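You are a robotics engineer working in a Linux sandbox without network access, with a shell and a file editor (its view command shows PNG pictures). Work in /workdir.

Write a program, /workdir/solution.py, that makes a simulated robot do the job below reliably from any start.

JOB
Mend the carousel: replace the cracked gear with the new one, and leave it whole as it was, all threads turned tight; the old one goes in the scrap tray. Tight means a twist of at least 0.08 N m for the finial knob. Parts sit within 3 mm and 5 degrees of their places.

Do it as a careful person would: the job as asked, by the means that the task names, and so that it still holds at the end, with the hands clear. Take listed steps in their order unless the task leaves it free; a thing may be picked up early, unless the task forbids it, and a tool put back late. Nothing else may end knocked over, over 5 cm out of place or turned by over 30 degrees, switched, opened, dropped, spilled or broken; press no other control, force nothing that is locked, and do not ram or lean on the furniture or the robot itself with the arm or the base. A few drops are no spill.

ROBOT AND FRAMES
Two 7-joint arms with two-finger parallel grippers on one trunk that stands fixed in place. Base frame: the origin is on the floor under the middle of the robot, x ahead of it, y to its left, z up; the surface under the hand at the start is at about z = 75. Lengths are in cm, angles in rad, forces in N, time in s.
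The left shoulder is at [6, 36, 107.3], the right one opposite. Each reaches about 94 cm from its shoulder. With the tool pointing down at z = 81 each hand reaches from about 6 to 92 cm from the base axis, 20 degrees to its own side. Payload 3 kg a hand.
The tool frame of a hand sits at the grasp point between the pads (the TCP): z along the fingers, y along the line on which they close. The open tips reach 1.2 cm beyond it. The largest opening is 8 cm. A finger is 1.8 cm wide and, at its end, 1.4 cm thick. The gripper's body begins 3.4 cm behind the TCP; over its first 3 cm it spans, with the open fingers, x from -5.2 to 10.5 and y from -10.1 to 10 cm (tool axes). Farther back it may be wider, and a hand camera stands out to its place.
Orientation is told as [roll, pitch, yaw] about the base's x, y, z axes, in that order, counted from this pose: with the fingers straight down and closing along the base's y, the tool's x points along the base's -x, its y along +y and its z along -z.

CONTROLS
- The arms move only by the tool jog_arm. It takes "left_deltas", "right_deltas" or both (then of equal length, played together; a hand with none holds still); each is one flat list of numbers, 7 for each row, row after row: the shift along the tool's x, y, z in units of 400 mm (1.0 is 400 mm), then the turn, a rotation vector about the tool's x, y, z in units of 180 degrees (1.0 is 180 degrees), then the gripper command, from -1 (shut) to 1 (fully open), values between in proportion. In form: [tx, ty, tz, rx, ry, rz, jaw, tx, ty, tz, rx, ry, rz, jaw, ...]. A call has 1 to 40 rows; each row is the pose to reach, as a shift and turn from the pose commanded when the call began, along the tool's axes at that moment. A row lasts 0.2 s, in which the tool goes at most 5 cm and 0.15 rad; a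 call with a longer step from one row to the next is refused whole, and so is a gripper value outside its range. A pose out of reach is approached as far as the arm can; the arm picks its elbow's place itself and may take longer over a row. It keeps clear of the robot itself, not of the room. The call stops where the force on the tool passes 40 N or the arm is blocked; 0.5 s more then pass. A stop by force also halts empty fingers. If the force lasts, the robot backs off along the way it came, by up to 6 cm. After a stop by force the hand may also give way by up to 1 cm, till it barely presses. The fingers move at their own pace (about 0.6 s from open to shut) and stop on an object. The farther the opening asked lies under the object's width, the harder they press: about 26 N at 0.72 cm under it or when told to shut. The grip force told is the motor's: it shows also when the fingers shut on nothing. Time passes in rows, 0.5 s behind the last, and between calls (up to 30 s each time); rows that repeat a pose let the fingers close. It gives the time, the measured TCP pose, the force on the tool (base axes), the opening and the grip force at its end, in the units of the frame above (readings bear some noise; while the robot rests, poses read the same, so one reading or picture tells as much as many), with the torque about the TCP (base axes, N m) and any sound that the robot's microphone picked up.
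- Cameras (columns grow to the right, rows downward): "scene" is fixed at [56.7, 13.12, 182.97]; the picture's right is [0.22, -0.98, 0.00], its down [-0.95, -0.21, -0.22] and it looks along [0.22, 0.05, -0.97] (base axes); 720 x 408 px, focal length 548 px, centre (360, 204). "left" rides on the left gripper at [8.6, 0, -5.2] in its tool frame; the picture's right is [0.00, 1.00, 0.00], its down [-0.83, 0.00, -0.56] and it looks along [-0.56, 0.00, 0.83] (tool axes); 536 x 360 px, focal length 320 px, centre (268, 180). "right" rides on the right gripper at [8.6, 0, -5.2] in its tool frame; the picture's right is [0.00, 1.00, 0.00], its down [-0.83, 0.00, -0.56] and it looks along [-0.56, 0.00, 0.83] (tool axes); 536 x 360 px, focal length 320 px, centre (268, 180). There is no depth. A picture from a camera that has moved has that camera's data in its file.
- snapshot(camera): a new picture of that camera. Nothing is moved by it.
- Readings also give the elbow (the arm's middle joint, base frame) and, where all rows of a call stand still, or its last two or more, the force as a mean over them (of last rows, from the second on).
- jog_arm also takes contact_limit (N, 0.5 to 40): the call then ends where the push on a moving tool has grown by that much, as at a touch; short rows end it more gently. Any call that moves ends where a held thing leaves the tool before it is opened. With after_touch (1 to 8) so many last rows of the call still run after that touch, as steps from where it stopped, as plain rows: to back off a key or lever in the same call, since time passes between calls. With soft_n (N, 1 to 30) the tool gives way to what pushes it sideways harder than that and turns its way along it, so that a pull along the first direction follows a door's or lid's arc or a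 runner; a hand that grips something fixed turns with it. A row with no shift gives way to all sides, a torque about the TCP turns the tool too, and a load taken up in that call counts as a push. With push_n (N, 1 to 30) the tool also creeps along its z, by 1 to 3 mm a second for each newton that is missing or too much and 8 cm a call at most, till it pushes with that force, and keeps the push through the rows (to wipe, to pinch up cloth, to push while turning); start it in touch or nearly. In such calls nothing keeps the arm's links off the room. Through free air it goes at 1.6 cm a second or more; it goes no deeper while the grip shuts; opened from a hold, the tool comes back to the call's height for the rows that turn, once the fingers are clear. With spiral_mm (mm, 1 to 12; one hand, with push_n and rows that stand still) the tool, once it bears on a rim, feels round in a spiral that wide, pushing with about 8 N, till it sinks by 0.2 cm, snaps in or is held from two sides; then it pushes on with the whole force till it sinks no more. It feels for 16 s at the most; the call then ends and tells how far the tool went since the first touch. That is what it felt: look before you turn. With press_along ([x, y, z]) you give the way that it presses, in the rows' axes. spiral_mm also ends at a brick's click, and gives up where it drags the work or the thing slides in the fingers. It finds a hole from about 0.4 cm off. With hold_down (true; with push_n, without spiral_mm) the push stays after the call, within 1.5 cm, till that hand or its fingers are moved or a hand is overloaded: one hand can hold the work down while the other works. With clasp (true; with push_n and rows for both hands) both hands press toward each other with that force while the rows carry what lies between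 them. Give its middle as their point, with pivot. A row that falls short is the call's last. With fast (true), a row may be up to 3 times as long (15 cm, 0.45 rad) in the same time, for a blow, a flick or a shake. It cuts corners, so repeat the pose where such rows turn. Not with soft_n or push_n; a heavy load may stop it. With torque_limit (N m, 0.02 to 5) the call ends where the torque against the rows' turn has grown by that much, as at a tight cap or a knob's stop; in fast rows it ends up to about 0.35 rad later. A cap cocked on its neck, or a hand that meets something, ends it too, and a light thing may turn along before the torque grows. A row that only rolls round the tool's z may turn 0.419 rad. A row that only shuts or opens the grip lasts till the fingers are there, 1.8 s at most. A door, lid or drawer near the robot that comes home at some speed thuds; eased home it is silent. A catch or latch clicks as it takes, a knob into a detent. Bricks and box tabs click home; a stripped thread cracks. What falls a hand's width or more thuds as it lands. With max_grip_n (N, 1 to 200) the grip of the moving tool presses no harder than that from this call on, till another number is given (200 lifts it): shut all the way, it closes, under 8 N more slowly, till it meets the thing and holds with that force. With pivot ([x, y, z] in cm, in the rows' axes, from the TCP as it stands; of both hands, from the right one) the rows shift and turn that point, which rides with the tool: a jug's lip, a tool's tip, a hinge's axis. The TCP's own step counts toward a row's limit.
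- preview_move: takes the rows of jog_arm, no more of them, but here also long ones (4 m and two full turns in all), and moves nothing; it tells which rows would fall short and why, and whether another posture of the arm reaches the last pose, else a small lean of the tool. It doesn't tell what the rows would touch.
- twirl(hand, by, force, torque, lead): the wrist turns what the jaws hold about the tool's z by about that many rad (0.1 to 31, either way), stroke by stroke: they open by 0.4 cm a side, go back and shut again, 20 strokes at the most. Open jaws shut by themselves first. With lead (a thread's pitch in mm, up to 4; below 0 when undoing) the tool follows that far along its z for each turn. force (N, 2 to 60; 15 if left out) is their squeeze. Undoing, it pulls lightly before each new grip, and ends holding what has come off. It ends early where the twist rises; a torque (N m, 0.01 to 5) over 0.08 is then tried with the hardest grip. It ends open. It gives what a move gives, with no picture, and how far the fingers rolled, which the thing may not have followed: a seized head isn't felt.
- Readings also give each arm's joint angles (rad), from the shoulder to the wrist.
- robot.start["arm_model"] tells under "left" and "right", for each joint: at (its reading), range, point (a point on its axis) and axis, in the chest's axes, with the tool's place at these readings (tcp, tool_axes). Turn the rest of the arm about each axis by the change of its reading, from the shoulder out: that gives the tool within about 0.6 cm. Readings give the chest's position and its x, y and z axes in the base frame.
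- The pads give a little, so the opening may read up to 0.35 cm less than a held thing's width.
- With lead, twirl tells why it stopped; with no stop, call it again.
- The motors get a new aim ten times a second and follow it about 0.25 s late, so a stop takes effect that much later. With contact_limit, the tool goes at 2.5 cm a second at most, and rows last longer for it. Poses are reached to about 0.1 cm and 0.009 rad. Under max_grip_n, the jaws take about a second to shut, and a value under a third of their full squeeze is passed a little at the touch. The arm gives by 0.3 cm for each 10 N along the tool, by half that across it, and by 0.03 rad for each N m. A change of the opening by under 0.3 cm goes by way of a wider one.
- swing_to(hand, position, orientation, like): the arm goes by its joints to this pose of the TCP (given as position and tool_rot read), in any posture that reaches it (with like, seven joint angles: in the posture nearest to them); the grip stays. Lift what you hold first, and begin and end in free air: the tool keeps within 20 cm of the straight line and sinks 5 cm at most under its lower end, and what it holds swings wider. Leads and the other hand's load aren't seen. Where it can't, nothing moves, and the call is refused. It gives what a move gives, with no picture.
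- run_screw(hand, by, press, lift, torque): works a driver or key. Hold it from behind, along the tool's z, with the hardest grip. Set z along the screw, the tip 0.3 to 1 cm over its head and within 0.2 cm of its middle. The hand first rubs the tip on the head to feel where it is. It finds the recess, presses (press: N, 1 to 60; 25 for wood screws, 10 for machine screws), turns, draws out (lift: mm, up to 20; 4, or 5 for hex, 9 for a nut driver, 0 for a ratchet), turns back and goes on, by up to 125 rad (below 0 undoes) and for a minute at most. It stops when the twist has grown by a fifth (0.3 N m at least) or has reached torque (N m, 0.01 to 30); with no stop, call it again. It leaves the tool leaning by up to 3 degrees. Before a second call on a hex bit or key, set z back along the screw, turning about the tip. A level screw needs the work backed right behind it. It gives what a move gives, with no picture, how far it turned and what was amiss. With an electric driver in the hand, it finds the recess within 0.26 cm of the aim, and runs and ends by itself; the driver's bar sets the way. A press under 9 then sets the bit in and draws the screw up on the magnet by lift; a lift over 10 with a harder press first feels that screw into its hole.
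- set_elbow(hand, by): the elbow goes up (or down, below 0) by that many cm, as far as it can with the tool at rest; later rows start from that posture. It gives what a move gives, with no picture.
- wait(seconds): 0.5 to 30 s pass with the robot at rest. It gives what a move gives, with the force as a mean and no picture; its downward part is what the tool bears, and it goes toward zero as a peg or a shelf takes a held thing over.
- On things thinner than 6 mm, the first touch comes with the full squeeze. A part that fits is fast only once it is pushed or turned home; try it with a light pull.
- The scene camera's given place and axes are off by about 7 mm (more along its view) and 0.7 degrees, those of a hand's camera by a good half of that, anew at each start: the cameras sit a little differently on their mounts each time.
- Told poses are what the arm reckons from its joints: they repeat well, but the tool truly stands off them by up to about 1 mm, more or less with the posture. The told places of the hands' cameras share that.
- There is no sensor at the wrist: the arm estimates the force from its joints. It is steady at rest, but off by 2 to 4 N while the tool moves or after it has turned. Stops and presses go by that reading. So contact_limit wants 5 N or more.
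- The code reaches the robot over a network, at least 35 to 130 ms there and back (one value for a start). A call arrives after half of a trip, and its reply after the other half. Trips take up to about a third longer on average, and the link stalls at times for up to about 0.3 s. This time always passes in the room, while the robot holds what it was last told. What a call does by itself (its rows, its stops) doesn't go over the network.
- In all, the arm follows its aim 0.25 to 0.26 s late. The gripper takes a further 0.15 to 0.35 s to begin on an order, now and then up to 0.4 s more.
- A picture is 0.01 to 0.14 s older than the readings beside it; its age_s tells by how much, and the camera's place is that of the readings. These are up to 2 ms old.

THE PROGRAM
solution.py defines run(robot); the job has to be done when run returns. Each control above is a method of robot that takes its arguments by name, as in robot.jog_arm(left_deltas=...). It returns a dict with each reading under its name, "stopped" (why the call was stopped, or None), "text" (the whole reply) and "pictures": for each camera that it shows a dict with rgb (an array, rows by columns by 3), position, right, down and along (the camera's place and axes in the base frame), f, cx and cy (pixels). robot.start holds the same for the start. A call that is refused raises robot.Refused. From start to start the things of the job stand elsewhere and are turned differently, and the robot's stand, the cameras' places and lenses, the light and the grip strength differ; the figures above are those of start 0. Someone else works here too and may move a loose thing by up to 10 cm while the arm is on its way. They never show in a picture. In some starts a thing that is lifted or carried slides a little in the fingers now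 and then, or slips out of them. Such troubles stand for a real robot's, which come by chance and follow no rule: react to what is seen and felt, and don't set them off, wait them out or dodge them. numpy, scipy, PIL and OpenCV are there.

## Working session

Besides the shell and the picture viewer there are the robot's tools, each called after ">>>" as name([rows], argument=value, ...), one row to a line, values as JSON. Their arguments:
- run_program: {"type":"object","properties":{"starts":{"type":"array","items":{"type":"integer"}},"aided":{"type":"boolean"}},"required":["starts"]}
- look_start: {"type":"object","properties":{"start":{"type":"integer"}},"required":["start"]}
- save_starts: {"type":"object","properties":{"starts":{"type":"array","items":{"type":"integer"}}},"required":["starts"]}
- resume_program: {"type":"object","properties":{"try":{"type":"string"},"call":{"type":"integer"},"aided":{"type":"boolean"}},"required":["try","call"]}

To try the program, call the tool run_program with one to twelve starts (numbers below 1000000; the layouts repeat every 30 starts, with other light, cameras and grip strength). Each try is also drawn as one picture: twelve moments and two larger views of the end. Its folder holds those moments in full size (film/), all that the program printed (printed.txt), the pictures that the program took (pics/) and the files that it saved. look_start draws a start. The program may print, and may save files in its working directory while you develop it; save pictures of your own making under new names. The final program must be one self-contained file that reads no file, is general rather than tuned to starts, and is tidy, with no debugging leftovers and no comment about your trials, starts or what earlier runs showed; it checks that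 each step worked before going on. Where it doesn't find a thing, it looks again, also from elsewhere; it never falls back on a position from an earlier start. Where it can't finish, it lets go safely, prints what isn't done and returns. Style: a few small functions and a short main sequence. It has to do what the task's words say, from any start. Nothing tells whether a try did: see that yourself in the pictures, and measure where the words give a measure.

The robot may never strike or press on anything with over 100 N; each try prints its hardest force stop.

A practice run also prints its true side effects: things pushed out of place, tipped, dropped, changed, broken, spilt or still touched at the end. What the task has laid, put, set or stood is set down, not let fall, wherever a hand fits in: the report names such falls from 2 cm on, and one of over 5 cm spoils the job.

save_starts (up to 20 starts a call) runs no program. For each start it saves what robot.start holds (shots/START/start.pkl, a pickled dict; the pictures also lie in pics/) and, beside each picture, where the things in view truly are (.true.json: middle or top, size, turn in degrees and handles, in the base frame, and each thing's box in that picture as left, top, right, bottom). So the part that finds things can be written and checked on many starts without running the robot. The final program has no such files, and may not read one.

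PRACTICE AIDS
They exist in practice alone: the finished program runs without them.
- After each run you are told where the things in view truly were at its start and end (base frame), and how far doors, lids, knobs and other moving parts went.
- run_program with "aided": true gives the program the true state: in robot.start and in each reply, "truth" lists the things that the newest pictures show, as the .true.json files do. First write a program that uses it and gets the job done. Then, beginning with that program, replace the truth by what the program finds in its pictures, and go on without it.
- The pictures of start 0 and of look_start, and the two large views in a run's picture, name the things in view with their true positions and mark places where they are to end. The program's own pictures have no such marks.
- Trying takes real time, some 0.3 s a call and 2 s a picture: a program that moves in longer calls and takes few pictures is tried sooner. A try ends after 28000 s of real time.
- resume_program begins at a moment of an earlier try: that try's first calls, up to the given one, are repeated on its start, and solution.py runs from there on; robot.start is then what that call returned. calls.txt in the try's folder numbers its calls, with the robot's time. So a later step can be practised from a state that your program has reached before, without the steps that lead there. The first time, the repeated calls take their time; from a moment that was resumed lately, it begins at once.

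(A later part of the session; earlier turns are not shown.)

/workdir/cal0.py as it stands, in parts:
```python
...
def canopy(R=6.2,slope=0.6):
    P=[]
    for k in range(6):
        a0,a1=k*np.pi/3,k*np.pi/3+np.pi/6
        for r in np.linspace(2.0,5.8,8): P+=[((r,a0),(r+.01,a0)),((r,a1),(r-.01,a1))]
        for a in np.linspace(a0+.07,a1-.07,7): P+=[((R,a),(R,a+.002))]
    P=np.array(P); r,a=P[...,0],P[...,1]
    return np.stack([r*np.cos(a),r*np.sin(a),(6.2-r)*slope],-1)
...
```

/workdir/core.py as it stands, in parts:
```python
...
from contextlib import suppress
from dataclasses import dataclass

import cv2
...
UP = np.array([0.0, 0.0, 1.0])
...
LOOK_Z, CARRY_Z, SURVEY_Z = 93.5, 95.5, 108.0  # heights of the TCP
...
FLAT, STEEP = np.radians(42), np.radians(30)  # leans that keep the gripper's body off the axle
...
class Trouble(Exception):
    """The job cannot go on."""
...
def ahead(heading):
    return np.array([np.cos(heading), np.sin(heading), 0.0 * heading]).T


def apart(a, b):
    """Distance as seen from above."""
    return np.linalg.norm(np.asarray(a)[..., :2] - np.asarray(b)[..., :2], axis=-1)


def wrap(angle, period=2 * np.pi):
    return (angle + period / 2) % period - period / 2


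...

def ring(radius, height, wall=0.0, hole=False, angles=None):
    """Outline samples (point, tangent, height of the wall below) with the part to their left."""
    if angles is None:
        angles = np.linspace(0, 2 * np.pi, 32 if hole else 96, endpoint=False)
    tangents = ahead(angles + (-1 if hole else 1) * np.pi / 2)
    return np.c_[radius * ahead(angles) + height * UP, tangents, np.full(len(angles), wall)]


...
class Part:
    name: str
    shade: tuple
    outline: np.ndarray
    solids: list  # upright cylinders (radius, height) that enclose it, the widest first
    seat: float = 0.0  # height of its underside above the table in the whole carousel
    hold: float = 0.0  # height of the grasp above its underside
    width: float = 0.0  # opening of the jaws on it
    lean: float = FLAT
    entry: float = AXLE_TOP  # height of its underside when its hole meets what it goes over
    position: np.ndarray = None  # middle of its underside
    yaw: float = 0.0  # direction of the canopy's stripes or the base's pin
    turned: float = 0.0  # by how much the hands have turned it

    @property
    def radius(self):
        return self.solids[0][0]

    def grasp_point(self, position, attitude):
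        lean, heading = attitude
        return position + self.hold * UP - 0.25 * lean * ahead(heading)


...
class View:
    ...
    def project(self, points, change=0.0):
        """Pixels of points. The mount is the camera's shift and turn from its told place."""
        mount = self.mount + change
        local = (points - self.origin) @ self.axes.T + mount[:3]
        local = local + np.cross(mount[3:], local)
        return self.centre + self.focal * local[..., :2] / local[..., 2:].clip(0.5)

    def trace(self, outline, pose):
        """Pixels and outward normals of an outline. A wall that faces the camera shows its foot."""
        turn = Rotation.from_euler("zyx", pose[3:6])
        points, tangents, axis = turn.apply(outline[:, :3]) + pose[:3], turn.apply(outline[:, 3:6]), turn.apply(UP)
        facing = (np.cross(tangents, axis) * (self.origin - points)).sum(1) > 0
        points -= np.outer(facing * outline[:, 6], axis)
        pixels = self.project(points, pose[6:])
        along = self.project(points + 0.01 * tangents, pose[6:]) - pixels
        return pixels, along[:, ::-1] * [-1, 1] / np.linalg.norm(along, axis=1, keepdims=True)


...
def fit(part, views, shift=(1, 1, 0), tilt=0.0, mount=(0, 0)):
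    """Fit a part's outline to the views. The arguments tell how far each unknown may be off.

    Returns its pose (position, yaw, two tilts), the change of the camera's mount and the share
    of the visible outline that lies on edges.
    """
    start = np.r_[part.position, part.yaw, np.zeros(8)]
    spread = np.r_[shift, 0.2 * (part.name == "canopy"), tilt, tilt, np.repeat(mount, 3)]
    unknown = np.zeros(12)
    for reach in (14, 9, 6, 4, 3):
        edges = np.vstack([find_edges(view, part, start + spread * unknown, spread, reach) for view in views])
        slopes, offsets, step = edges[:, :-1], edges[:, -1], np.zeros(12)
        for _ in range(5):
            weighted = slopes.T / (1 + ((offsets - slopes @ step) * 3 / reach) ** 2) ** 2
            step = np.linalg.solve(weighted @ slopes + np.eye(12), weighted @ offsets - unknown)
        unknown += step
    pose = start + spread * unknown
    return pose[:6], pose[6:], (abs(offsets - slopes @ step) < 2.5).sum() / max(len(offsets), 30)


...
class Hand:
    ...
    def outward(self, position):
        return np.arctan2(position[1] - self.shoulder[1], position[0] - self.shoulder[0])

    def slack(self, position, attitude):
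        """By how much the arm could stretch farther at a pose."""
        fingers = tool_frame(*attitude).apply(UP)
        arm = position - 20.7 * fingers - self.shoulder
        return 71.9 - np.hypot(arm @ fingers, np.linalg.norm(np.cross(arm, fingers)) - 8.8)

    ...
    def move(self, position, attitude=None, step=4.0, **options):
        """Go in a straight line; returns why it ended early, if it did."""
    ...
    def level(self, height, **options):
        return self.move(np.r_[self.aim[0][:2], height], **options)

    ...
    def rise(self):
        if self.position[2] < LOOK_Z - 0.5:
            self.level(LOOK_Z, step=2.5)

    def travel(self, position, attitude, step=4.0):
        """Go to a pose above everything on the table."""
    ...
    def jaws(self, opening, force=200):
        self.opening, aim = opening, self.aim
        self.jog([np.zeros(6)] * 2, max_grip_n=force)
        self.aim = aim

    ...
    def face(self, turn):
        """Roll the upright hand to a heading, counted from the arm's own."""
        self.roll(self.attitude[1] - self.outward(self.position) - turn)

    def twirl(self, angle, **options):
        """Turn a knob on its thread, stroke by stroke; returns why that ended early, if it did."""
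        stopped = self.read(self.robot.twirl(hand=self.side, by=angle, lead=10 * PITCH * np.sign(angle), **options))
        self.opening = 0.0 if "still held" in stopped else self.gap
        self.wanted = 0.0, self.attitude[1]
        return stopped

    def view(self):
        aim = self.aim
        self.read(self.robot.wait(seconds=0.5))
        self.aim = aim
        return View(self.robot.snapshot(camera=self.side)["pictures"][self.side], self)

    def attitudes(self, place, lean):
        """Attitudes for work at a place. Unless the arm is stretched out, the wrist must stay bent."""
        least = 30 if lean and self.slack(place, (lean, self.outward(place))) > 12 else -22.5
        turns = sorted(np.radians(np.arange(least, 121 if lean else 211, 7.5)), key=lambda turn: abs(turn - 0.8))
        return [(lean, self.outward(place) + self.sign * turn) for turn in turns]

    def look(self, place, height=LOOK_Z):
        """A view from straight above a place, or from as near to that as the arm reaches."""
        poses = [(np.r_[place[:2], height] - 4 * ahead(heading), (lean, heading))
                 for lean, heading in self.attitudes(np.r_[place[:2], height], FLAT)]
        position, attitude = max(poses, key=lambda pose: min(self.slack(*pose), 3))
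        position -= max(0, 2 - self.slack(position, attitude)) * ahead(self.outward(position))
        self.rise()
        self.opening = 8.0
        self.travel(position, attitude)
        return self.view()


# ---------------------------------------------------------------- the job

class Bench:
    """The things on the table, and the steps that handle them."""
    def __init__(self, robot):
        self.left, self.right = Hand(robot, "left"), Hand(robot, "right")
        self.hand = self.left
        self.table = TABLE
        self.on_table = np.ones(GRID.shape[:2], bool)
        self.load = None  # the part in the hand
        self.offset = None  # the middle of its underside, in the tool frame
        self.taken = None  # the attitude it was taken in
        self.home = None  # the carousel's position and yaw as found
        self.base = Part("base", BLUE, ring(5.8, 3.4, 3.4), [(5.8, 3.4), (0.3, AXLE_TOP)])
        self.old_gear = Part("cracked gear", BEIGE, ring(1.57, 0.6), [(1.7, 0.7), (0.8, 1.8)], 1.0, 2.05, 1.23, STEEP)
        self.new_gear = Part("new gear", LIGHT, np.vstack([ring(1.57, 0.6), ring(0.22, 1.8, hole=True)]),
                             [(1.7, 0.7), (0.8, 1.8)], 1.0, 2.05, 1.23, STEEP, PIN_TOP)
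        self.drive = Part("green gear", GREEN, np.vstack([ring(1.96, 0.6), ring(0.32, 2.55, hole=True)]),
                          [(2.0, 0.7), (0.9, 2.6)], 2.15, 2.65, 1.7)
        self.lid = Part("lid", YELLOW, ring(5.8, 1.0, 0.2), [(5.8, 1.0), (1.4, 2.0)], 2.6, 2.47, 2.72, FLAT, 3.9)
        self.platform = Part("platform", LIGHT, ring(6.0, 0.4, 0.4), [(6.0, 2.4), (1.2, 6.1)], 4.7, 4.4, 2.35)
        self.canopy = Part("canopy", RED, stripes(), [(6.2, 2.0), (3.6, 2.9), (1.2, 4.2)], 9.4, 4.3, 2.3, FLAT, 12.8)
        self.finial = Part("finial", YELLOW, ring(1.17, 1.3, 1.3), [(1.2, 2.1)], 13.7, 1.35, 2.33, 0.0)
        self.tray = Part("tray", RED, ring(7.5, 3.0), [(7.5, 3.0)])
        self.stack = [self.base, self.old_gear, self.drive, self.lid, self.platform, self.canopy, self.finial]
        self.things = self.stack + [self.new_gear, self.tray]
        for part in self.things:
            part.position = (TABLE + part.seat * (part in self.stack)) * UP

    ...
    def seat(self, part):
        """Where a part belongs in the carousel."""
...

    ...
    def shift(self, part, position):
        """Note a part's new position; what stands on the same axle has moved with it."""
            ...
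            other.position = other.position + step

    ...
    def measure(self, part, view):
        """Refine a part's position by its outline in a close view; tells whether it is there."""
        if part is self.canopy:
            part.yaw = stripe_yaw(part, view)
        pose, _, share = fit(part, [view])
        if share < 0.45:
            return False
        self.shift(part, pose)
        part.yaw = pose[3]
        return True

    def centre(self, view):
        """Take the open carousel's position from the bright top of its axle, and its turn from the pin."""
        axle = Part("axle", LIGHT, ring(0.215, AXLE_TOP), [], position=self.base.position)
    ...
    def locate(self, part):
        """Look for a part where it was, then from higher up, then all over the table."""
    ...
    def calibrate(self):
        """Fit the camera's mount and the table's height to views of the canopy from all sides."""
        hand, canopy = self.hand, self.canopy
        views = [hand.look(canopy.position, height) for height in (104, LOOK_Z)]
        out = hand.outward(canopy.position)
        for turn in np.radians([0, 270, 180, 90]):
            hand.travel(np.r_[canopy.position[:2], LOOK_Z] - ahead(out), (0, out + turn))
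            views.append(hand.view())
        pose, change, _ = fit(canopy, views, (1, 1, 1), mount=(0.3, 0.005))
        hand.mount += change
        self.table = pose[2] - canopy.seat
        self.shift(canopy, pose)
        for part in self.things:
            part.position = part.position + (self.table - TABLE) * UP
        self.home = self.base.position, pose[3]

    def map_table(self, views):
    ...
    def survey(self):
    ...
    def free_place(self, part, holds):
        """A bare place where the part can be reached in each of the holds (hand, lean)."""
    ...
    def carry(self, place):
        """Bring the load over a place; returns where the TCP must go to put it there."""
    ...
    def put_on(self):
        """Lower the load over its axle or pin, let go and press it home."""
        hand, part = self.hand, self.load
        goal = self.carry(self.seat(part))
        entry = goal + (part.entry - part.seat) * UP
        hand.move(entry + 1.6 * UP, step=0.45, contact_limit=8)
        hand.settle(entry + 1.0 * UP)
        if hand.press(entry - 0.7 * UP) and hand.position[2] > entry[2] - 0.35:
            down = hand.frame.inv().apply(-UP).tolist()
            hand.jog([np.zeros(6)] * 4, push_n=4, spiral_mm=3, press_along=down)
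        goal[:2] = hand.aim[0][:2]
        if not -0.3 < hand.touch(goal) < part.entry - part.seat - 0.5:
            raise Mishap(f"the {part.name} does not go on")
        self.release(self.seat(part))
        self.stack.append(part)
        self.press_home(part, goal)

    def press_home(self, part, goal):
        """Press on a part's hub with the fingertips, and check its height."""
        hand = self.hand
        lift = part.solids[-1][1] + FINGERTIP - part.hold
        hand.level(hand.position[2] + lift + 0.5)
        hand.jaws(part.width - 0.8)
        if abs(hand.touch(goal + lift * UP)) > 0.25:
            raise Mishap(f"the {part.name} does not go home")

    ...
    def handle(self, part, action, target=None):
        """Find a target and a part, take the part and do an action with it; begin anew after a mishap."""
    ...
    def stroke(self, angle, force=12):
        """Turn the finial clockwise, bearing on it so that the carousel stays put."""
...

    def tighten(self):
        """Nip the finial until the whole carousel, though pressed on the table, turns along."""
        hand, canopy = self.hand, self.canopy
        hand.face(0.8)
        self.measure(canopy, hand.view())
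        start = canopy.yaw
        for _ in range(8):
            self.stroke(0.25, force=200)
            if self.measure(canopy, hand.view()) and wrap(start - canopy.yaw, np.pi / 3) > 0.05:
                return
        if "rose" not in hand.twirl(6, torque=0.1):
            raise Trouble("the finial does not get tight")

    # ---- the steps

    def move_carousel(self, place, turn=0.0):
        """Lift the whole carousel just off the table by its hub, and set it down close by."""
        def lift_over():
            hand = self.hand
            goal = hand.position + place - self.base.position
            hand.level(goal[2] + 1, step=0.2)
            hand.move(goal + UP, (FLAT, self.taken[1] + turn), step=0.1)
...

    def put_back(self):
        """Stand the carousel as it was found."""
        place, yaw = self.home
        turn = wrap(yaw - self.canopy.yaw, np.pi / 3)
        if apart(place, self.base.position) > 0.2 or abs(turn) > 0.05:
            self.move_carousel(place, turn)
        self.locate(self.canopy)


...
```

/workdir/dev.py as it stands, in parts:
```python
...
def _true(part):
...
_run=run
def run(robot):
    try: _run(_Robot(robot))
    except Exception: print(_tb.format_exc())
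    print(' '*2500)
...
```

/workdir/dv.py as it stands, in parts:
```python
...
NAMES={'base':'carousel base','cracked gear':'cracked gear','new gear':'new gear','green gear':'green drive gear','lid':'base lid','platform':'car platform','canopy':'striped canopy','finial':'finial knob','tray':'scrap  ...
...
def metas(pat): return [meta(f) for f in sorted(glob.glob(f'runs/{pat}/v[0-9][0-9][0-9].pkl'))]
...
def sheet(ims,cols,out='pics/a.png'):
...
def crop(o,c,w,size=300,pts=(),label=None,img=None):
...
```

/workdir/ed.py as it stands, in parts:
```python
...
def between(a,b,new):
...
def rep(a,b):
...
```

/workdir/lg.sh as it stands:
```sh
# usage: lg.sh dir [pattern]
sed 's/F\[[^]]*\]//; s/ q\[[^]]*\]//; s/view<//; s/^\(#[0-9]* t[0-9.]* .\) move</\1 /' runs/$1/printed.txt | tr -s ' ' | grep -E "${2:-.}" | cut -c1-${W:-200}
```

```bash
cd /workdir && cp core.py core_v3.py && python - <<'E'
from dv import *
ms={o['n']:o for o in metas('033_start2')}
print(ms[400]['truth']['finial knob'])
print(ms[385]['truth']['finial knob'])
seen={}
for o in ms.values():
    for k,t in o['truth'].items(): seen.setdefault(k,t)
for k,t in seen.items(): print(k,t.get('size'))
E
cat dev_exp.py | head -60; cat ed.py
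```

```text
{'name': 'finial knob', 'centre': [60.9, 51.7, 76.0], 'size': [2.4, 2.4, 2.1], 'yaw': -162.0, 'tilt': 180, 'foot_top_z': [75.0, 77.1]}
{'name': 'finial knob', 'centre': [63.5, 50.0, 76.1], 'size': [2.4, 2.4, 2.1], 'yaw': -93.0, 'tilt': 0, 'foot_top_z': [75.0, 77.1]}
carousel base [11.6, 11.6, 14.3]
base lid [11.6, 11.6, 2.0]
car platform [12.0, 12.0, 6.1]
striped canopy [12.4, 12.4, 4.2]
new gear [3.1, 3.1, 1.8]
finial knob [2.4, 2.4, 2.1]
leaflet [42.0, 19.3, 26.5]
scrap tray [13.0, 10.0, 3.0]
mug [11.6, 7.8, 9.5]
pencil [17.2, 0.8, 0.8]
pen [14.2, 1.2, 1.0]
green drive gear [3.9, 3.9, 2.6]
cracked gear [3.1, 3.1, 1.8]
def _st(h,tag):
    o=h.robot.r.snapshot(camera='left'); T={t['name']:t for t in o['truth'] if 'centre' in t}; b=T['carousel base']; f=T['finial knob']
    print('EXP',tag,'base',b['centre'][:2],b['yaw'],'tilt',b['tilt'],'f',round(wrap(f['yaw']-b['yaw'],360)),'hand',h.position)
def _tz(h):
    o=h.robot.r.wait(seconds=0.6); return np.r_[o['left_ft_force'],o['left_ft_torque'][2]*100]
def _nip(h,ang,press,force=200):
    a=_tz(h); h.jaws(0,force); h.roll(0,press); b=_tz(h); h.roll(ang); c=_tz(h); h.jaws(3.4); d=_tz(h); h.roll(-ang,-press)
    _st(h,f'nip {ang} {press} open{a} held{b} turned{c} opened{d}')
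def _run(robot):
    b=Bench(robot); h=b.hand; h.opening=3.4; h.wanted=0.,h.attitude[1]
    _st(h,'start')
    for a,f,p in ((-.2,200,.15),(-.2,200,.3),(-.2,200,.5),(-.2,200,.7),(-.2,200,.7),(-.2,200,.3),(-5.2,12,.3),(-5.2,12,.3)): _nip(h,a,p,f)
s=open('core.py').read()
def between(a,b,new):
    global s
    assert s.count(a)==1,(a,s.count(a)); i=s.index(a); j=s.index(b,i) if b else len(s); s=s[:i]+new+s[j:]; open('core.py','w').write(s)
def rep(a,b):
    global s
    assert s.count(a)==1,(a,s.count(a)); s=s.replace(a,b); open('core.py','w').write(s)
```

```bash
cd /workdir && cat > e1.py <<'E'
from ed import *
# ---- yaw tracking, nips
rep('''        self.home = None  # the carousel's position and yaw as found
''','''        self.home = None  # the carousel's position as found
        self.stripes = np.nan  # the canopy's last yaw on the carousel, unless it has been off since
''')
rep("        self.home = self.base.position, pose[3]\n","        self.home = self.base.position\n")
between("    def tighten(self):","    # ---- the steps",'''    def tighten(self):
        """Nip the finial until the carousel, though pressed on the table, turns along, or the twist is felt."""
        hand, start = self.hand, self.base.turned
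        hand.face(0.8)
        self.measure(self.canopy, hand.view())
        start = self.base.turned
        for _ in range(5):
            self.stroke(0.25, force=200)
            if self.measure(self.canopy, hand.view()) and start - self.base.turned > 0.05:
                return
        if "rose" not in hand.twirl(1, torque=0.1):
            raise Trouble("the finial does not get tight")

''')
rep("        hand, start = self.hand, self.base.turned\n","        hand = self.hand\n")
between("    def put_back(self):","def run(robot)",'''    def put_back(self):
        """Stand the carousel as it was found."""
        if apart(self.home, self.base.position) > 0.2 or abs(self.base.turned) > 0.05:
            self.move_carousel(self.home, -self.base.turned)
        self.locate(self.canopy)


''')
rep('''        self.stack.append(part)
        self.press_home(part, goal)
''','''        self.stack.append(part)
        self.stripes = np.nan
        self.press_home(part, goal)
''')
# ---- fit takes a full pose
rep("from dataclasses import dataclass\n","from dataclasses import dataclass, replace\n")
rep('''    turned: float = 0.0  # by how much the hands have turned it
''','''    tilt: tuple = (0.0, 0.0)  # as a level rotation vector
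    turned: float = 0.0  # by how much the hands have turned it
    heading: float = None  # of the hand that set it down
    fallen: bool = False  # it may lie anywhere and any way up
    axis: np.ndarray = None  # from its underside to its top, if it does not stand on the table or its seat
''')
rep('''        turn = Rotation.from_euler("zyx", pose[3:6])
''','''        turn = rotation(pose)
''')
rep('''def ring(radius''','''def rotation(pose):
    """The turn of a pose (position, yaw, tilt)."""
    return Rotation.from_rotvec([*pose[4:6], 0]) * Rotation.from_rotvec(pose[3] * UP)


def ring(radius''')
rep('''    start = np.r_[part.position, part.yaw, np.zeros(8)]
    spread = np.r_[shift, 0.2 * (part.name == "canopy"), tilt, tilt, np.repeat(mount, 3)]
''','''    start = np.r_[part.position, part.yaw, part.tilt, np.zeros(6)]
    spread = np.r_[shift, 0.2, tilt, tilt, np.repeat(mount, 3)]
''')
rep('''        self.shift(part, pose)
        part.yaw = pose[3]
        return True
''','''        self.shift(part, pose)
        if part is self.canopy is self.top:
            self.base.turned += np.nan_to_num(wrap(pose[3] - self.stripes, np.pi / 3))
            self.stripes = pose[3]
        return True
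''')
rep('''        views = [hand.look(canopy.position, height) for height in (104, LOOK_Z)]
        out = hand.outward(canopy.position)
        for turn in np.radians([0, 270, 180, 90]):
            hand.travel(np.r_[canopy.position[:2], LOOK_Z] - ahead(out), (0, out + turn))
            views.append(hand.view())
''','''        views = [hand.look(canopy.position, height) for height in (104, LOOK_Z)] + hand.circle(canopy.position)
''')
between("    def look(self, place","# ---------------------------------------------------------------- the job",'''    def view_from(self, position, attitude):
        """A view from a pose, or from as near to it as the arm reaches."""
        self.rise()
        self.opening = 8.0
        self.travel(position - max(0, 2 - self.slack(position, attitude)) * ahead(self.outward(position)), attitude)
        return self.view()

    def look(self, place, height=LOOK_Z):
        """A view from straight above a place."""
        poses = [(np.r_[place[:2], height] - 4 * ahead(heading), (lean, heading))
                 for lean, heading in self.attitudes(np.r_[place[:2], height], FLAT)]
        return self.view_from(*max(poses, key=lambda pose: min(self.slack(*pose), 3)))

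    def circle(self, place):
        """Slanting views of a place from four sides."""
        headings = self.outward(place) + self.sign * np.radians([0, 270, 180, 90])
        return [self.view_from(np.r_[place[:2], LOOK_Z], (0, heading)) for heading in headings]


''')
E
python e1.py && cat > dev_exp.py <<'E'
# ---- experiment: collect views of tumbled parts
def _drop(b,part,how,rng):
    h=b.hand
    if how=='flip':
        b.to_edge=b.to_edge-4
        try: place=b.free_place(part,[(h,b.taken[0])])
        except Trouble: b.to_edge=b.to_edge+4; place=b.free_place(part,[(h,b.taken[0])]); b.to_edge=b.to_edge-4
        b.to_edge=b.to_edge+4
        b.carry(place); hd=h.outward(place)+np.radians(95)
        if part is b.finial: h.move(h.aim[0],(np.radians(75),hd)); h.level(83.5,contact_limit=8)
        else: h.move(h.aim[0]+4*UP,(np.radians(-85),hd)); h.level(92,contact_limit=8)
    else:
        place=how; b.carry(b.free_place(part,[(h,b.taken[0])]))
        h.move(np.r_[place[:2],CARRY_Z],(b.taken[0],h.outward(place)+.8)); h.level(place[2]+part.hold,contact_limit=8)
    h.jaws(part.width+1.5); b.load=None; part.position=np.r_[place[:2],b.table]
    h.level(101); h.look(place,104)
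    t=_true(part)
    if not t: print('EXP',part.name,'not seen'); return
    print('EXP',part.name,how,t)
    part.position=np.r_[t['centre'][:2],b.table]
    h.look(part.position); h.circle(part.position)
def _run(robot):
    b=Bench(robot); rng=np.random.default_rng(int(abs(robot.start['left_position'][0])*100)); b.survey()
    short=2-b.left.slack(b.finial.position,(0,0))
    if short>0: b.move_carousel(b.base.position-short*ahead(b.left.outward(b.base.position)))
    def beside(o,d,z):
        a=np.arctan2(*(np.r_[76,25]-o.position[:2])[::-1])+rng.uniform(-.7,.7)
        return np.r_[o.position[:2],b.table+z]+d*ahead(a)
    def go(part,how):
        try: b.handle(part,b.park if how is None else lambda:_drop(b,part,how if isinstance(how,str) else tuple(how()),rng))
        except Trouble as e: print('EXP trouble',part.name,e); b.hand.jaws(6); b.load=None
    go(b.finial,'flip'); go(b.new_gear,'flip')
    k=rng.integers(3); print('EXP kind',k)
    go(b.canopy,(lambda:beside(b.tray,7,5)) if k==0 else None)
    go(b.platform,(lambda:beside(b.canopy,7,6)) if k==1 else None)
    go(b.lid,(lambda:beside(b.platform,7,8)) if k==2 else None)
    go(b.drive,'flip' if k else lambda:beside(b.lid,3.7,8))
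    b.locate(b.base); b.old_gear.position=b.seat(b.old_gear)
    go(b.old_gear,'flip')
E
cat core.py dev.py dev_exp.py > solution.py && python -c "import solution"
```

```text
(no output)
```

>>> run_program(starts=[0,4,5,6,9,10,11,12,16,18,20,21], aided=true)

```text
start 0: the program ran to its end; ended at 580 s after 307 calls; force stops 0; side effects: ca worn was dropped, not set down; picture: runs/034_start0/film.png
truly, at the start (base frame, cm): carousel base middle [75.5, 21.3, 82.2], turned -57.0 degrees; base lid middle [75.5, 21.3, 78.6], turned -57.0 degrees; car platform middle [75.5, 21.3, 82.8], turned -57.0 degrees; striped canopy middle [75.5, 21.3, 86.5], turned -57.0 degrees; new gear middle [70.8, 35.1, 75.9], turned -169.0 degrees; finial knob middle [75.5, 21.3, 89.8], turned -57.0 degrees; scrap tray top [81.7, -6.0, 75.4], turned -65.0 degrees; scrap tray middle [81.7, -6.0, 76.5], turned -65.0 degrees
truly, at the end (base frame, cm): carousel base middle [75.7, 21.3, 82.2], turned -54.0 degrees; green drive gear middle [79.2, 53.5, 76.3], turned 91.0 degrees; base lid middle [70.5, 6.5, 76.0], turned -67.0 degrees; car platform middle [77.5, 46.9, 79.5], turned -30.0 degrees; striped canopy middle [70.9, 51.9, 77.1], turned -28.0 degrees; new gear middle [82.3, 35.5, 75.9], turned -56.0 degrees; cracked gear middle [77.0, 57.3, 75.9], turned 18.0 degrees; scrap tray top [81.7, -6.0, 75.4], turned -65.0 degrees; leaflet middle [108.9, 39.0, 88.3], turned -83.0 degrees

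start 4: the program ran to its end; ended at 568 s after 305 calls; force stops 0; side effects: ca worn was dropped, not set down; picture: runs/034_start4/film.png
truly, at the start (base frame, cm): carousel base middle [83.5, 19.8, 82.2], turned -138.0 degrees; base lid middle [83.5, 19.8, 78.6], turned -138.0 degrees; car platform middle [83.5, 19.8, 82.8], turned -138.0 degrees; striped canopy middle [83.5, 19.8, 86.5], turned -138.0 degrees; new gear middle [85.2, 37.2, 75.9], turned -119.0 degrees; finial knob middle [83.5, 19.8, 89.8], turned -138.0 degrees; scrap tray top [70.4, -6.0, 75.4], turned -118.0 degrees; scrap tray middle [70.4, -6.0, 76.5], turned -118.0 degrees
truly, at the end (base frame, cm): carousel base middle [83.1, 19.7, 82.2], turned -137.0 degrees; green drive gear middle [73.7, 33.6, 76.6], turned -164.0 degrees; base lid middle [79.1, 44.0, 76.0], turned -135.0 degrees; car platform middle [72.7, 27.0, 78.9], turned -141.0 degrees; striped canopy middle [67.1, 17.9, 77.1], turned -142.0 degrees; new gear middle [67.2, 31.8, 75.9], turned 30.0 degrees; finial knob middle [69.8, 43.0, 76.1], turned -63.0 degrees; cracked gear middle [69.6, 38.1, 75.9], turned 6.0 degrees; scrap tray top [70.4, -6.0, 75.4], turned -118.0 degrees; leaflet middle [106.0, 40.2, 88.3], turned -94.0 degrees

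start 5: the program ran to its end; ended at 440 s after 284 calls; force stops 0; side effects: none; picture: runs/034_start5/film.png
truly, at the start (base frame, cm): carousel base middle [78.7, 18.8, 82.2], turned -96.0 degrees; base lid middle [78.7, 18.8, 78.6], turned -96.0 degrees; car platform middle [78.7, 18.8, 82.8], turned -96.0 degrees; striped canopy middle [78.7, 18.8, 86.5], turned -96.0 degrees; new gear middle [73.1, 31.7, 75.9], turned 76.0 degrees; finial knob middle [78.7, 18.8, 89.8], turned -96.0 degrees; scrap tray top [84.5, -1.7, 75.4], turned -73.0 degrees
truly, at the end (base frame, cm): carousel base middle [78.6, 19.0, 82.2], turned -97.0 degrees; base lid middle [78.7, 19.1, 79.6], turned -96.0 degrees; car platform middle [78.7, 19.0, 83.9], turned -118.0 degrees; striped canopy middle [70.5, 52.1, 77.1], turned -68.0 degrees; new gear middle [71.0, 24.8, 75.9], turned 84.0 degrees; finial knob middle [74.5, 43.1, 76.0], turned -26.0 degrees; scrap tray top [84.5, -1.7, 75.4], turned -73.0 degrees

start 6: the program ran to its end; ended at 531 s after 291 calls; force stops 0; side effects: ca worn was dropped, not set down; picture: runs/034_start6/film.png
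truly, at the start (base frame, cm): carousel base middle [80.0, 13.8, 82.2], turned -66.0 degrees; base lid middle [80.0, 13.8, 78.6], turned -66.0 degrees; car platform middle [80.0, 13.8, 82.8], turned -66.0 degrees; striped canopy middle [80.0, 13.8, 86.5], turned -66.0 degrees; new gear middle [69.3, 30.0, 75.9], turned 167.0 degrees; finial knob middle [80.0, 13.8, 89.8], turned -66.0 degrees; scrap tray top [75.1, -12.2, 75.4], turned -115.0 degrees; scrap tray middle [75.1, -12.2, 76.5], turned -115.0 degrees
truly, at the end (base frame, cm): carousel base middle [80.2, 13.9, 82.2], turned -64.0 degrees; green drive gear middle [75.6, 41.2, 76.3], turned -15.0 degrees; base lid middle [70.9, 25.3, 77.1], turned -55.0 degrees; car platform middle [65.4, 20.4, 78.1], turned -61.0 degrees; striped canopy middle [65.9, 4.5, 77.1], turned -74.0 degrees; new gear middle [76.6, 35.1, 75.9], turned -116.0 degrees; finial knob middle [69.9, 43.7, 76.0], turned 17.0 degrees; cracked gear middle [74.8, 43.4, 76.8], turned 12.0 degrees; scrap tray top [75.1, -12.2, 75.4], turned -115.0 degrees; leaflet middle [104.9, 41.8, 88.3], turned -91.0 degrees

start 9: the program ran to its end; ended at 573 s after 329 calls; force stops 0; side effects: ca worn was dropped, not set down; picture: runs/034_start9/film.png
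truly, at the start (base frame, cm): carousel base middle [68.8, 16.8, 82.2], turned -126.0 degrees; base lid middle [68.8, 16.8, 78.6], turned -126.0 degrees; car platform middle [68.8, 16.8, 82.8], turned -126.0 degrees; striped canopy middle [68.8, 16.8, 86.5], turned -126.0 degrees; new gear middle [74.4, -2.1, 75.9], turned 7.0 degrees; finial knob middle [68.8, 16.8, 89.8], turned -126.0 degrees; scrap tray top [79.3, -14.8, 75.4], turned -115.0 degrees; scrap tray middle [79.3, -14.8, 76.5], turned -115.0 degrees
truly, at the end (base frame, cm): carousel base middle [69.0, 16.7, 82.2], turned -121.0 degrees; green drive gear middle [75.6, 52.4, 76.3], turned 150.0 degrees; base lid middle [68.0, 51.9, 76.0], turned -91.0 degrees; car platform middle [82.5, 35.9, 80.1], turned -104.0 degrees; striped canopy middle [79.4, 42.1, 77.1], turned -99.0 degrees; new gear middle [71.8, 32.5, 75.9], turned 92.0 degrees; finial knob middle [69.8, 43.0, 76.1], turned -32.0 degrees; cracked gear middle [72.2, 43.8, 76.4], turned -30.0 degrees; scrap tray top [79.3, -14.8, 75.4], turned -115.0 degrees; leaflet middle [98.8, 23.1, 88.3], turned -101.0 degrees

start 10: the program ran to its end; ended at 618 s after 325 calls; force stops 0; side effects: ca worn was dropped, not set down; picture: runs/034_start10/film.png
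truly, at the start (base frame, cm): carousel base middle [77.0, 12.3, 82.2], turned -82.0 degrees; base lid middle [77.0, 12.3, 78.6], turned -82.0 degrees; car platform middle [77.0, 12.3, 82.8], turned -82.0 degrees; striped canopy middle [77.0, 12.3, 86.5], turned -82.0 degrees; new gear middle [76.2, 27.8, 75.9], turned 39.0 degrees; finial knob middle [77.0, 12.3, 89.8], turned -82.0 degrees; scrap tray top [75.5, -13.0, 75.4], turned -118.0 degrees; scrap tray middle [75.5, -13.0, 76.5], turned -118.0 degrees
truly, at the end (base frame, cm): carousel base middle [77.0, 12.2, 82.2], turned -82.0 degrees; green drive gear middle [79.5, 41.8, 76.3], turned -5.0 degrees; base lid middle [69.9, 52.2, 76.0], turned -49.0 degrees; car platform middle [78.4, 25.7, 79.4], turned -70.0 degrees; striped canopy middle [86.1, 27.1, 77.1], turned -77.0 degrees; new gear middle [74.0, 32.8, 75.9], turned 172.0 degrees; finial knob middle [74.3, 43.5, 76.0], turned 7.0 degrees; cracked gear middle [81.0, 58.7, 75.9], turned 0.0 degrees; scrap tray top [75.5, -13.0, 75.4], turned -118.0 degrees; leaflet middle [105.2, 32.1, 88.3], turned -72.0 degrees

start 11: the program ran to its end; ended at 609 s after 318 calls; force stops 0; side effects: ca worn was dropped, not set down; picture: runs/034_start11/film.png
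truly, at the start (base frame, cm): carousel base middle [71.6, 21.9, 82.2], turned -59.0 degrees; base lid middle [71.6, 21.9, 78.6], turned -59.0 degrees; car platform middle [71.6, 21.9, 82.8], turned -59.0 degrees; striped canopy middle [71.6, 21.9, 86.5], turned -59.0 degrees; new gear middle [67.9, 35.4, 75.9], turned 22.0 degrees; finial knob middle [71.6, 21.9, 89.8], turned -59.0 degrees; scrap tray top [73.2, -0.9, 75.4], turned -103.0 degrees
truly, at the end (base frame, cm): carousel base middle [71.8, 21.7, 82.2], turned -59.0 degrees; green drive gear middle [69.8, 60.5, 76.3], turned -90.0 degrees; base lid middle [77.7, 62.0, 76.0], turned -86.0 degrees; car platform middle [74.4, 48.4, 79.7], turned -35.0 degrees; striped canopy middle [67.0, 52.5, 77.1], turned -31.0 degrees; new gear middle [72.5, 42.5, 76.0], turned -139.0 degrees; finial knob middle [69.8, 43.1, 76.1], turned 24.0 degrees; cracked gear middle [73.7, 68.5, 76.1], turned -113.0 degrees; scrap tray top [73.2, -0.9, 75.4], turned -103.0 degrees

start 12: the program ran to its end; ended at 539 s after 291 calls; force stops 0; side effects: ca worn was dropped, not set down; picture: runs/034_start12/film.png
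truly, at the start (base frame, cm): carousel base middle [80.9, 28.7, 82.2], turned -67.0 degrees; base lid middle [80.9, 28.7, 78.6], turned -67.0 degrees; car platform middle [80.9, 28.7, 82.8], turned -67.0 degrees; striped canopy middle [80.9, 28.7, 86.5], turned -67.0 degrees; new gear middle [69.9, 15.9, 75.9], turned 174.0 degrees; finial knob middle [80.9, 28.7, 89.8], turned -67.0 degrees; scrap tray top [79.2, -5.8, 75.4], turned -64.0 degrees; scrap tray middle [79.2, -5.8, 76.5], turned -64.0 degrees
truly, at the end (base frame, cm): carousel base middle [81.2, 28.6, 82.2], turned -65.0 degrees; green drive gear middle [72.9, 58.0, 76.3], turned 17.0 degrees; base lid middle [65.5, 30.1, 76.0], turned -65.0 degrees; car platform middle [71.4, 42.8, 81.0], turned -50.0 degrees; striped canopy middle [67.6, 48.6, 77.1], turned -48.0 degrees; new gear middle [75.9, 39.9, 75.9], turned 35.0 degrees; finial knob middle [68.9, 39.1, 76.1], turned 7.0 degrees; cracked gear middle [77.1, 52.4, 76.1], turned 18.0 degrees; scrap tray top [79.2, -5.8, 75.4], turned -64.0 degrees; leaflet middle [104.6, 43.1, 88.3], turned -94.0 degrees

start 16: the program ran to its end; ended at 599 s after 309 calls; force stops 0; side effects: ca worn was dropped, not set down; picture: runs/034_start16/film.png
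truly, at the start (base frame, cm): carousel base middle [81.1, 23.4, 82.2], turned -67.0 degrees; base lid middle [81.1, 23.4, 78.6], turned -67.0 degrees; car platform middle [81.1, 23.4, 82.8], turned -67.0 degrees; striped canopy middle [81.1, 23.4, 86.5], turned -67.0 degrees; new gear middle [74.0, 34.4, 75.9], turned -85.0 degrees; finial knob middle [81.1, 23.4, 89.8], turned -67.0 degrees; scrap tray top [71.8, 3.0, 75.4], turned -64.0 degrees; scrap tray middle [71.8, 3.0, 76.5], turned -64.0 degrees
truly, at the end (base frame, cm): carousel base middle [80.9, 23.6, 82.2], turned -67.0 degrees; green drive gear middle [75.8, 49.6, 76.3], turned 7.0 degrees; base lid middle [65.0, 52.6, 76.0], turned -40.0 degrees; car platform middle [69.0, 19.9, 78.9], turned -69.0 degrees; striped canopy middle [65.5, 29.5, 77.1], turned -61.0 degrees; new gear middle [73.9, 44.7, 75.9], turned 100.0 degrees; finial knob middle [69.7, 43.1, 76.0], turned 22.0 degrees; cracked gear middle [83.0, 33.3, 75.9], turned 12.0 degrees; scrap tray top [71.8, 3.0, 75.4], turned -64.0 degrees; leaflet middle [104.7, 43.2, 88.3], turned -85.0 degrees; scrap tray middle [71.8, 3.0, 76.5], turned -64.0 degrees; mug middle [110.5, 0.0, 79.7], turned -50.0 degrees

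start 18: the program ran to its end; ended at 475 s after 261 calls; force stops 0; side effects: ca worn was dropped, not set down; picture: runs/034_start18/film.png
truly, at the start (base frame, cm): carousel base middle [70.1, 17.9, 82.2], turned -54.0 degrees; base lid middle [70.1, 17.9, 78.6], turned -54.0 degrees; car platform middle [70.1, 17.9, 82.8], turned -54.0 degrees; striped canopy middle [70.1, 17.9, 86.5], turned -54.0 degrees; new gear middle [83.1, 12.9, 75.9], turned -124.0 degrees; finial knob middle [70.1, 17.9, 89.8], turned -54.0 degrees; scrap tray top [78.3, -11.4, 75.4], turned -101.0 degrees; scrap tray middle [78.3, -11.4, 76.5], turned -101.0 degrees
truly, at the end (base frame, cm): carousel base middle [69.9, 18.2, 82.2], turned -54.0 degrees; green drive gear middle [83.8, 35.9, 76.3], turned -71.0 degrees; base lid middle [73.0, 51.6, 76.0], turned -26.0 degrees; car platform middle [80.2, 24.8, 78.8], turned -29.0 degrees; striped canopy middle [74.8, 34.1, 77.1], turned -40.0 degrees; new gear middle [83.1, 12.9, 75.9], turned -124.0 degrees; finial knob middle [69.7, 43.0, 76.1], turned 37.0 degrees; cracked gear middle [81.3, 38.4, 75.9], turned 0.0 degrees; scrap tray top [78.3, -11.4, 75.4], turned -101.0 degrees; leaflet middle [104.9, 39.4, 88.3], turned -83.0 degrees

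start 20: the program ran to its end; ended at 536 s after 305 calls; force stops 5, the hardest at 55 N; side effects: ca worn was dropped, not set down; picture: runs/034_start20/film.png
truly, at the start (base frame, cm): carousel base middle [71.5, 17.0, 82.2], turned -67.0 degrees; base lid middle [71.5, 17.0, 78.6], turned -67.0 degrees; car platform middle [71.5, 17.0, 82.8], turned -67.0 degrees; striped canopy middle [71.5, 17.0, 86.5], turned -67.0 degrees; new gear middle [74.6, 34.7, 75.9], turned 174.0 degrees; finial knob middle [71.5, 17.0, 89.8], turned -67.0 degrees; scrap tray top [78.7, -7.4, 75.4], turned -61.0 degrees; scrap tray middle [78.7, -7.4, 76.5], turned -61.0 degrees
truly, at the end (base frame, cm): carousel base middle [71.3, 17.4, 82.2], turned -63.0 degrees; green drive gear middle [67.3, 28.9, 77.2], turned -53.0 degrees; base lid middle [65.5, 32.1, 76.0], turned -20.0 degrees; car platform middle [74.9, 50.5, 78.1], turned -35.0 degrees; striped canopy middle [78.8, 0.8, 78.9], turned -70.0 degrees; finial knob middle [69.6, 42.9, 76.0], turned 31.0 degrees; cracked gear middle [65.7, 40.7, 76.1], turned -19.0 degrees; scrap tray top [78.7, -7.4, 75.4], turned -61.0 degrees; leaflet middle [94.7, 34.8, 88.3], turned -91.0 degrees

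start 21: the program ran to its end; ended at 577 s after 307 calls; force stops 0; side effects: ca worn was dropped, not set down; picture: runs/034_start21/film.png
truly, at the start (base frame, cm): carousel base middle [74.2, 14.7, 82.2], turned -81.0 degrees; base lid middle [74.2, 14.7, 78.6], turned -81.0 degrees; car platform middle [74.2, 14.7, 82.8], turned -81.0 degrees; striped canopy middle [74.2, 14.7, 86.5], turned -81.0 degrees; new gear middle [68.9, 25.3, 75.9], turned 167.0 degrees; finial knob middle [74.2, 14.7, 89.8], turned -81.0 degrees; scrap tray top [70.6, -9.0, 75.4], turned 79.0 degrees; scrap tray middle [70.6, -9.0, 76.5], turned 79.0 degrees
truly, at the end (base frame, cm): carousel base middle [74.4, 14.5, 82.2], turned -79.0 degrees; green drive gear middle [78.5, 42.9, 77.2], turned -55.0 degrees; base lid middle [78.5, 46.5, 76.0], turned -53.0 degrees; car platform middle [75.9, 32.0, 78.1], turned -65.0 degrees; striped canopy middle [71.9, -0.5, 79.0], turned -94.0 degrees; new gear middle [65.9, 38.7, 76.1], turned 153.0 degrees; finial knob middle [70.1, 42.9, 76.0], turned 12.0 degrees; cracked gear middle [69.0, 32.2, 76.2], turned 172.0 degrees; scrap tray top [70.6, -9.0, 75.4], turned 79.0 degrees; leaflet middle [99.1, 11.4, 88.3], turned -76.0 degrees; scrap tray middle [70.6, -9.0, 76.5], turned 79.0 degrees
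```

```bash
cd /workdir; for d in runs/034_*; do echo "== $d $(grep -E '^(Trying|Trace|EXP trouble)' $d/printed.txt | cut -c1-70 | sort | uniq -c | tr -s ' '| tr '\n' ' ') $(grep -c 'out of reach' $d/printed.txt) oor"; grep '^EXP' $d/printed.txt | grep -v -E 'kind|trouble' | sed -E "s/EXP //; s/ (flip|\(np).*'tilt': ([0-9]+), 'foot_top_z': \[([0-9.]+).*/ t\2 z\3/" | tr '\n' ';'; echo; done
```

```text
== runs/034_start0  0 oor
finial t0 z75.0;new gear t0 z75.0;platform t15 z74.4;green gear t119 z73.6;cracked gear t0 z75.0;
== runs/034_start10  1 Trying again: the new gear has moved.  0 oor
finial t0 z75.0;new gear t180 z75.0;platform t13 z74.8;green gear t0 z75.0;cracked gear t0 z75.0;
== runs/034_start11  0 oor
finial t0 z75.0;new gear t125 z73.8;platform t18 z74.3;green gear t119 z73.9;cracked gear t125 z73.9;
== runs/034_start12  0 oor
finial t0 z75.0;new gear t0 z75.0;platform t14 z76.1;green gear t0 z75.0;cracked gear t125 z74.2;
== runs/034_start16  0 oor
finial t0 z75.0;new gear t180 z75.0;platform t9 z75.0;green gear t0 z75.0;cracked gear t0 z75.0;
== runs/034_start18  1 EXP trouble new gear no hand reaches the new gear  0 oor
finial t0 z75.0;platform t3 z78.3;green gear t119 z73.3;cracked gear t0 z75.0;
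== runs/034_start20  1 Trying again: the canopy is badly held.  0 oor
finial t0 z75.0;new gear t124 z55.3;canopy t18 z74.3;green gear t0 z75.9;cracked gear t125 z73.8;
== runs/034_start21  0 oor
finial t0 z75.0;new gear t125 z74.0;canopy t19 z75.0;green gear t0 z75.9;cracked gear t10 z75.0;
== runs/034_start4  0 oor
finial t0 z75.0;new gear t0 z75.0;platform t8 z74.8;green gear t9 z74.9;cracked gear t0 z75.0;
== runs/034_start5  1 EXP trouble green gear the green gear cannot be found  1 EXP trouble lid the lid cannot be found  1 EXP trouble new gear no hand reaches the new gear  1 EXP trouble platform the platform cannot be found  1 Traceback (most recent call last):  2 Trying again: the fingers are empty.  1 Trying again: the new gear has moved.  0 oor
finial t0 z75.0;
== runs/034_start6  0 oor
finial t0 z75.0;new gear t0 z75.0;lid t12 z74.6;green gear t119 z73.3;cracked gear t59 z74.8;
== runs/034_start9  1 Trying again: the new gear has moved.  3 oor
finial t0 z75.0;new gear t0 z75.0;platform t23 z74.1;green gear t119 z73.3;cracked gear t23 z74.9;
```

```bash
cd /workdir && W=170 bash lg.sh 034_start5 | grep -B14 -A8 "fingers are empty" | tail -24 | sed 's/ | base.*//'; echo; W=200 bash lg.sh 034_start20 | grep -B3 -A2 -E "force|badly" | sed 's/ | base.*//' | head -40
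```

```text
#169 t308.0 l travel<view_from<look p[75.01 16.58 93.65] gap 8.0 g0.0 
#171 snap view_from<look<recover platform true [78.7, 18.9] foot 79.7 y-113 t0
 fit platform [78.61 18.85 79.7 ] d [-0.01 0.01 0. ] ang [0. 0. 0.] share 1.00 err [-0.09 -0.05]
#172 t310.3 l travel<view_from<look p[75.28 16.71 93.52] gap 8.0 g0.1 
#174 snap view_from<look<confirm platform true [78.7, 18.9] foot 79.7 y-113 t0
 sight platform [[78.5, 19.0]] max 0.94
 fit platform [78.62 18.9 79.7 ] d [ 0.12 -0.1 0. ] ang [-0. 0. 0.] share 1.00 err [-0.08 -0. ]
 fit axle [78.63 18.9 75. ] d [-0. 0.02 0. ] ang [0. 0. 0.] share 1.00 err [-0.07 0. ]
#175 t313.6 l travel<grasp<handle p[78.46 18.77 93.51] gap 3.84 g0.0 
#176 t315.0 l grasp<handle<go p[78.46 18.77 87.47] gap 3.84 g0.0 
#178 snap grasp<handle<go platform true [78.7, 18.9] foot 79.7 y-113 t0
 fit platform [78.64 18.87 79.7 ] d [ 0.01 -0.05 0. ] ang [-0. 0. 0.] share 1.00 err [-0.06 -0.03]
#179 t318.9 l grasp<handle<go p[78.46 18.74 84.15] gap 3.84 g0.1 
#180 t320.3 l jaws<grasp<handle<go p[78.47 18.71 84.15] gap 2.37 g26.9 
#181 t322.9 l level<carry<_drop p[78.47 18.74 95.55] gap 0.54 g27.4 
Trying again: the fingers are empty.
#182 t324.5 l jaws<recover<handle<go p[78.49 18.74 95.55] gap 3.84 g0.1 
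#183 t325.7 l travel<view_from<look p[75.08 16.7 93.44] gap 8.0 g0.1 
#185 snap view_from<look<recover platform true [78.7, 19.0] foot 80.7 y-118 t1
 fit platform [78.54 18.73 79.7 ] d [-0.1 -0.12 0. ] ang [0. 0. 0.] share 0.45 err [-0.16 -0.27]
#186 t328.0 l travel<view_from<look p[75.08 16.66 93.44] gap 8.0 g0.0 
#188 snap view_from<look<confirm platform true [78.7, 19.0] foot 80.7 y-118 t1
 sight platform [[77.0, 20.0], [81.0, 18.0]] max 0.59
 fit platform [77.31 19.32 75. ] d [ 0.31 -0.68 0. ] ang [-0. 0. 0.] share 0.40 err [-1.39 0.32]

#136 t259.3 l travel<view_from<look p[ 70.18 43.8 104.01] gap 7.97 g0.1 
#138 snap view_from<look<_drop new gear true [83.3, 83.8] foot 55.3 y-153 t124
EXP new gear flip {'name': 'new gear', 'centre': [83.3, 83.8, 57.6], 'size': [3.1, 3.1, 1.8], 'yaw': -153.0, 'tilt': 124, 'foot_top_z': [55.3, 59.9]}
#139 t262.8 l travel<view_from<look p[77.17 66.01 97.48] gap 7.97 g0.1 STOP stopped in row 9 (left hand): the force on the tool passed its limit at 40 N (the readings are from after the stop) 
#141 snap view_from<look<_drop new gear true [83.3, 83.8] foot 55.3 y-153 t124
#142 t265.1 l travel<view_from<circle p[77.06 65.88 97.5 ] gap 7.97 g0.1 STOP stopped in row 3 (left hand): the force on the tool passed its limit at 40 N (the readings are from after the stop) 
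#144 snap view_from<circle<_drop new gear true [83.3, 83.8] foot 55.3 y-153 t124
#145 t268.5 l travel<view_from<circle p[77.57 65.44 97.17] gap 7.97 g0.0 STOP stopped in row 9 (left hand): the force on the tool passed its limit at 46 N (the readings are from after the stop) 
#147 snap view_from<circle<_drop new gear true [83.3, 83.8] foot 55.3 y-153 t124
#148 t271.2 l travel<view_from<circle p[77.87 65.21 97.07] gap 7.97 g0.0 STOP stopped in row 6 (left hand): the force on the tool passed its limit at 43 N (the readings are from after the stop) 
#150 snap view_from<circle<_drop new gear true [83.3, 83.8] foot 55.3 y-153 t124
#151 t273.6 l travel<view_from<circle p[78.1 64.91 97.5 ] gap 7.97 g0.1 STOP stopped in row 4 (left hand): the force on the tool passed its limit at 55 N (the readings are from after the stop) 
#153 snap view_from<circle<_drop new gear true [83.3, 83.8] foot 55.3 y-153 t124
EXP kind 0
--
#161 t286.0 l grasp<handle<go p[71.33 16.94 89.01] gap 3.75 g0.0 
#162 t287.4 l jaws<grasp<handle<go p[71.38 16.96 89. ] gap 2.33 g25.1 
#163 t288.7 l jaws<grasp<handle<go p[71.38 16.97 89. ] gap 3.81 g0.0 
Trying again: the canopy is badly held.
#164 t289.7 l jaws<recover<handle<go p[71.38 16.96 89. ] gap 3.81 g0.0 
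#165 t290.9 l level<rise<view_from p[71.31 17.02 93.78] gap 3.81 g0.1 
--
#213 t367.2 l travel<carry<set_down p[74.86 50.34 95.53] gap 2.36 g24.9 
#214 t371.4 l press<touch<_touch2 p[74.89 50.31 87.94] gap 2.36 g25.0 
#215 t375.4 l press<touch<_touch2 p[74.93 50.3 80.35] gap 2.36 g25.2 
#216 t379.1 l press<touch<_touch2 p[74.87 50.35 79.24] gap 2.36 g24.5 STOP stopped in row 15 (left hand): the force on the tool changed by as much as was asked 
 TOUCH set_down -0.05
#217 t380.3 l jaws<release<set_down<park p[74.87 50.35 79.23] gap 3.56 g0.0 
--
#229 t399.8 l travel<carry<set_down p[65.48 31.88 95.51] gap 2.7 g25.3 
#230 t404.4 l press<touch<_touch2 p[65.43 31.86 87.14] gap 2.7 g24.9 
#231 t409.0 l press<touch<_touch2 p[65.51 31.85 78.38] gap 2.7 g25.4 
#232 t412.6 l press<touch<_touch2 p[65.47 31.86 77.35] gap 2.7 g25.0 STOP stopped in row 15 (left hand): the force on the tool changed by as much as was asked 
 TOUCH set_down -0.02
#233 t414.0 l jaws<release<set_down<park p[65.47 31.86 77.35] gap 3.91 g0.1 
```

```bash
cd /workdir && cat > t21.py <<'E'
from dv import *
ims=[]
for d in sorted(glob.glob('runs/034_*')):
    ms=[o for o in metas(d[5:]) if 'circle<_drop' in o['who']]
    for i in range(0,len(ms),4):
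        o=ms[i]; name=o['part']; t=o['truth'].get(NAMES[name])
        if t and (t['tilt']>0) and t['centre'][2]>70:
            for o in ms[i:i+3:2]:
                v=view(o); c=v.project(np.array(t['centre']))
                ims.append(crop(o,c,110 if 'gear' in name or name=='finial' else 260,size=160,label=o['tag'][4:]+' t%d'%t['tilt']))
sheet(ims,8)
E
python t21.py
```

```text
(no output)
```

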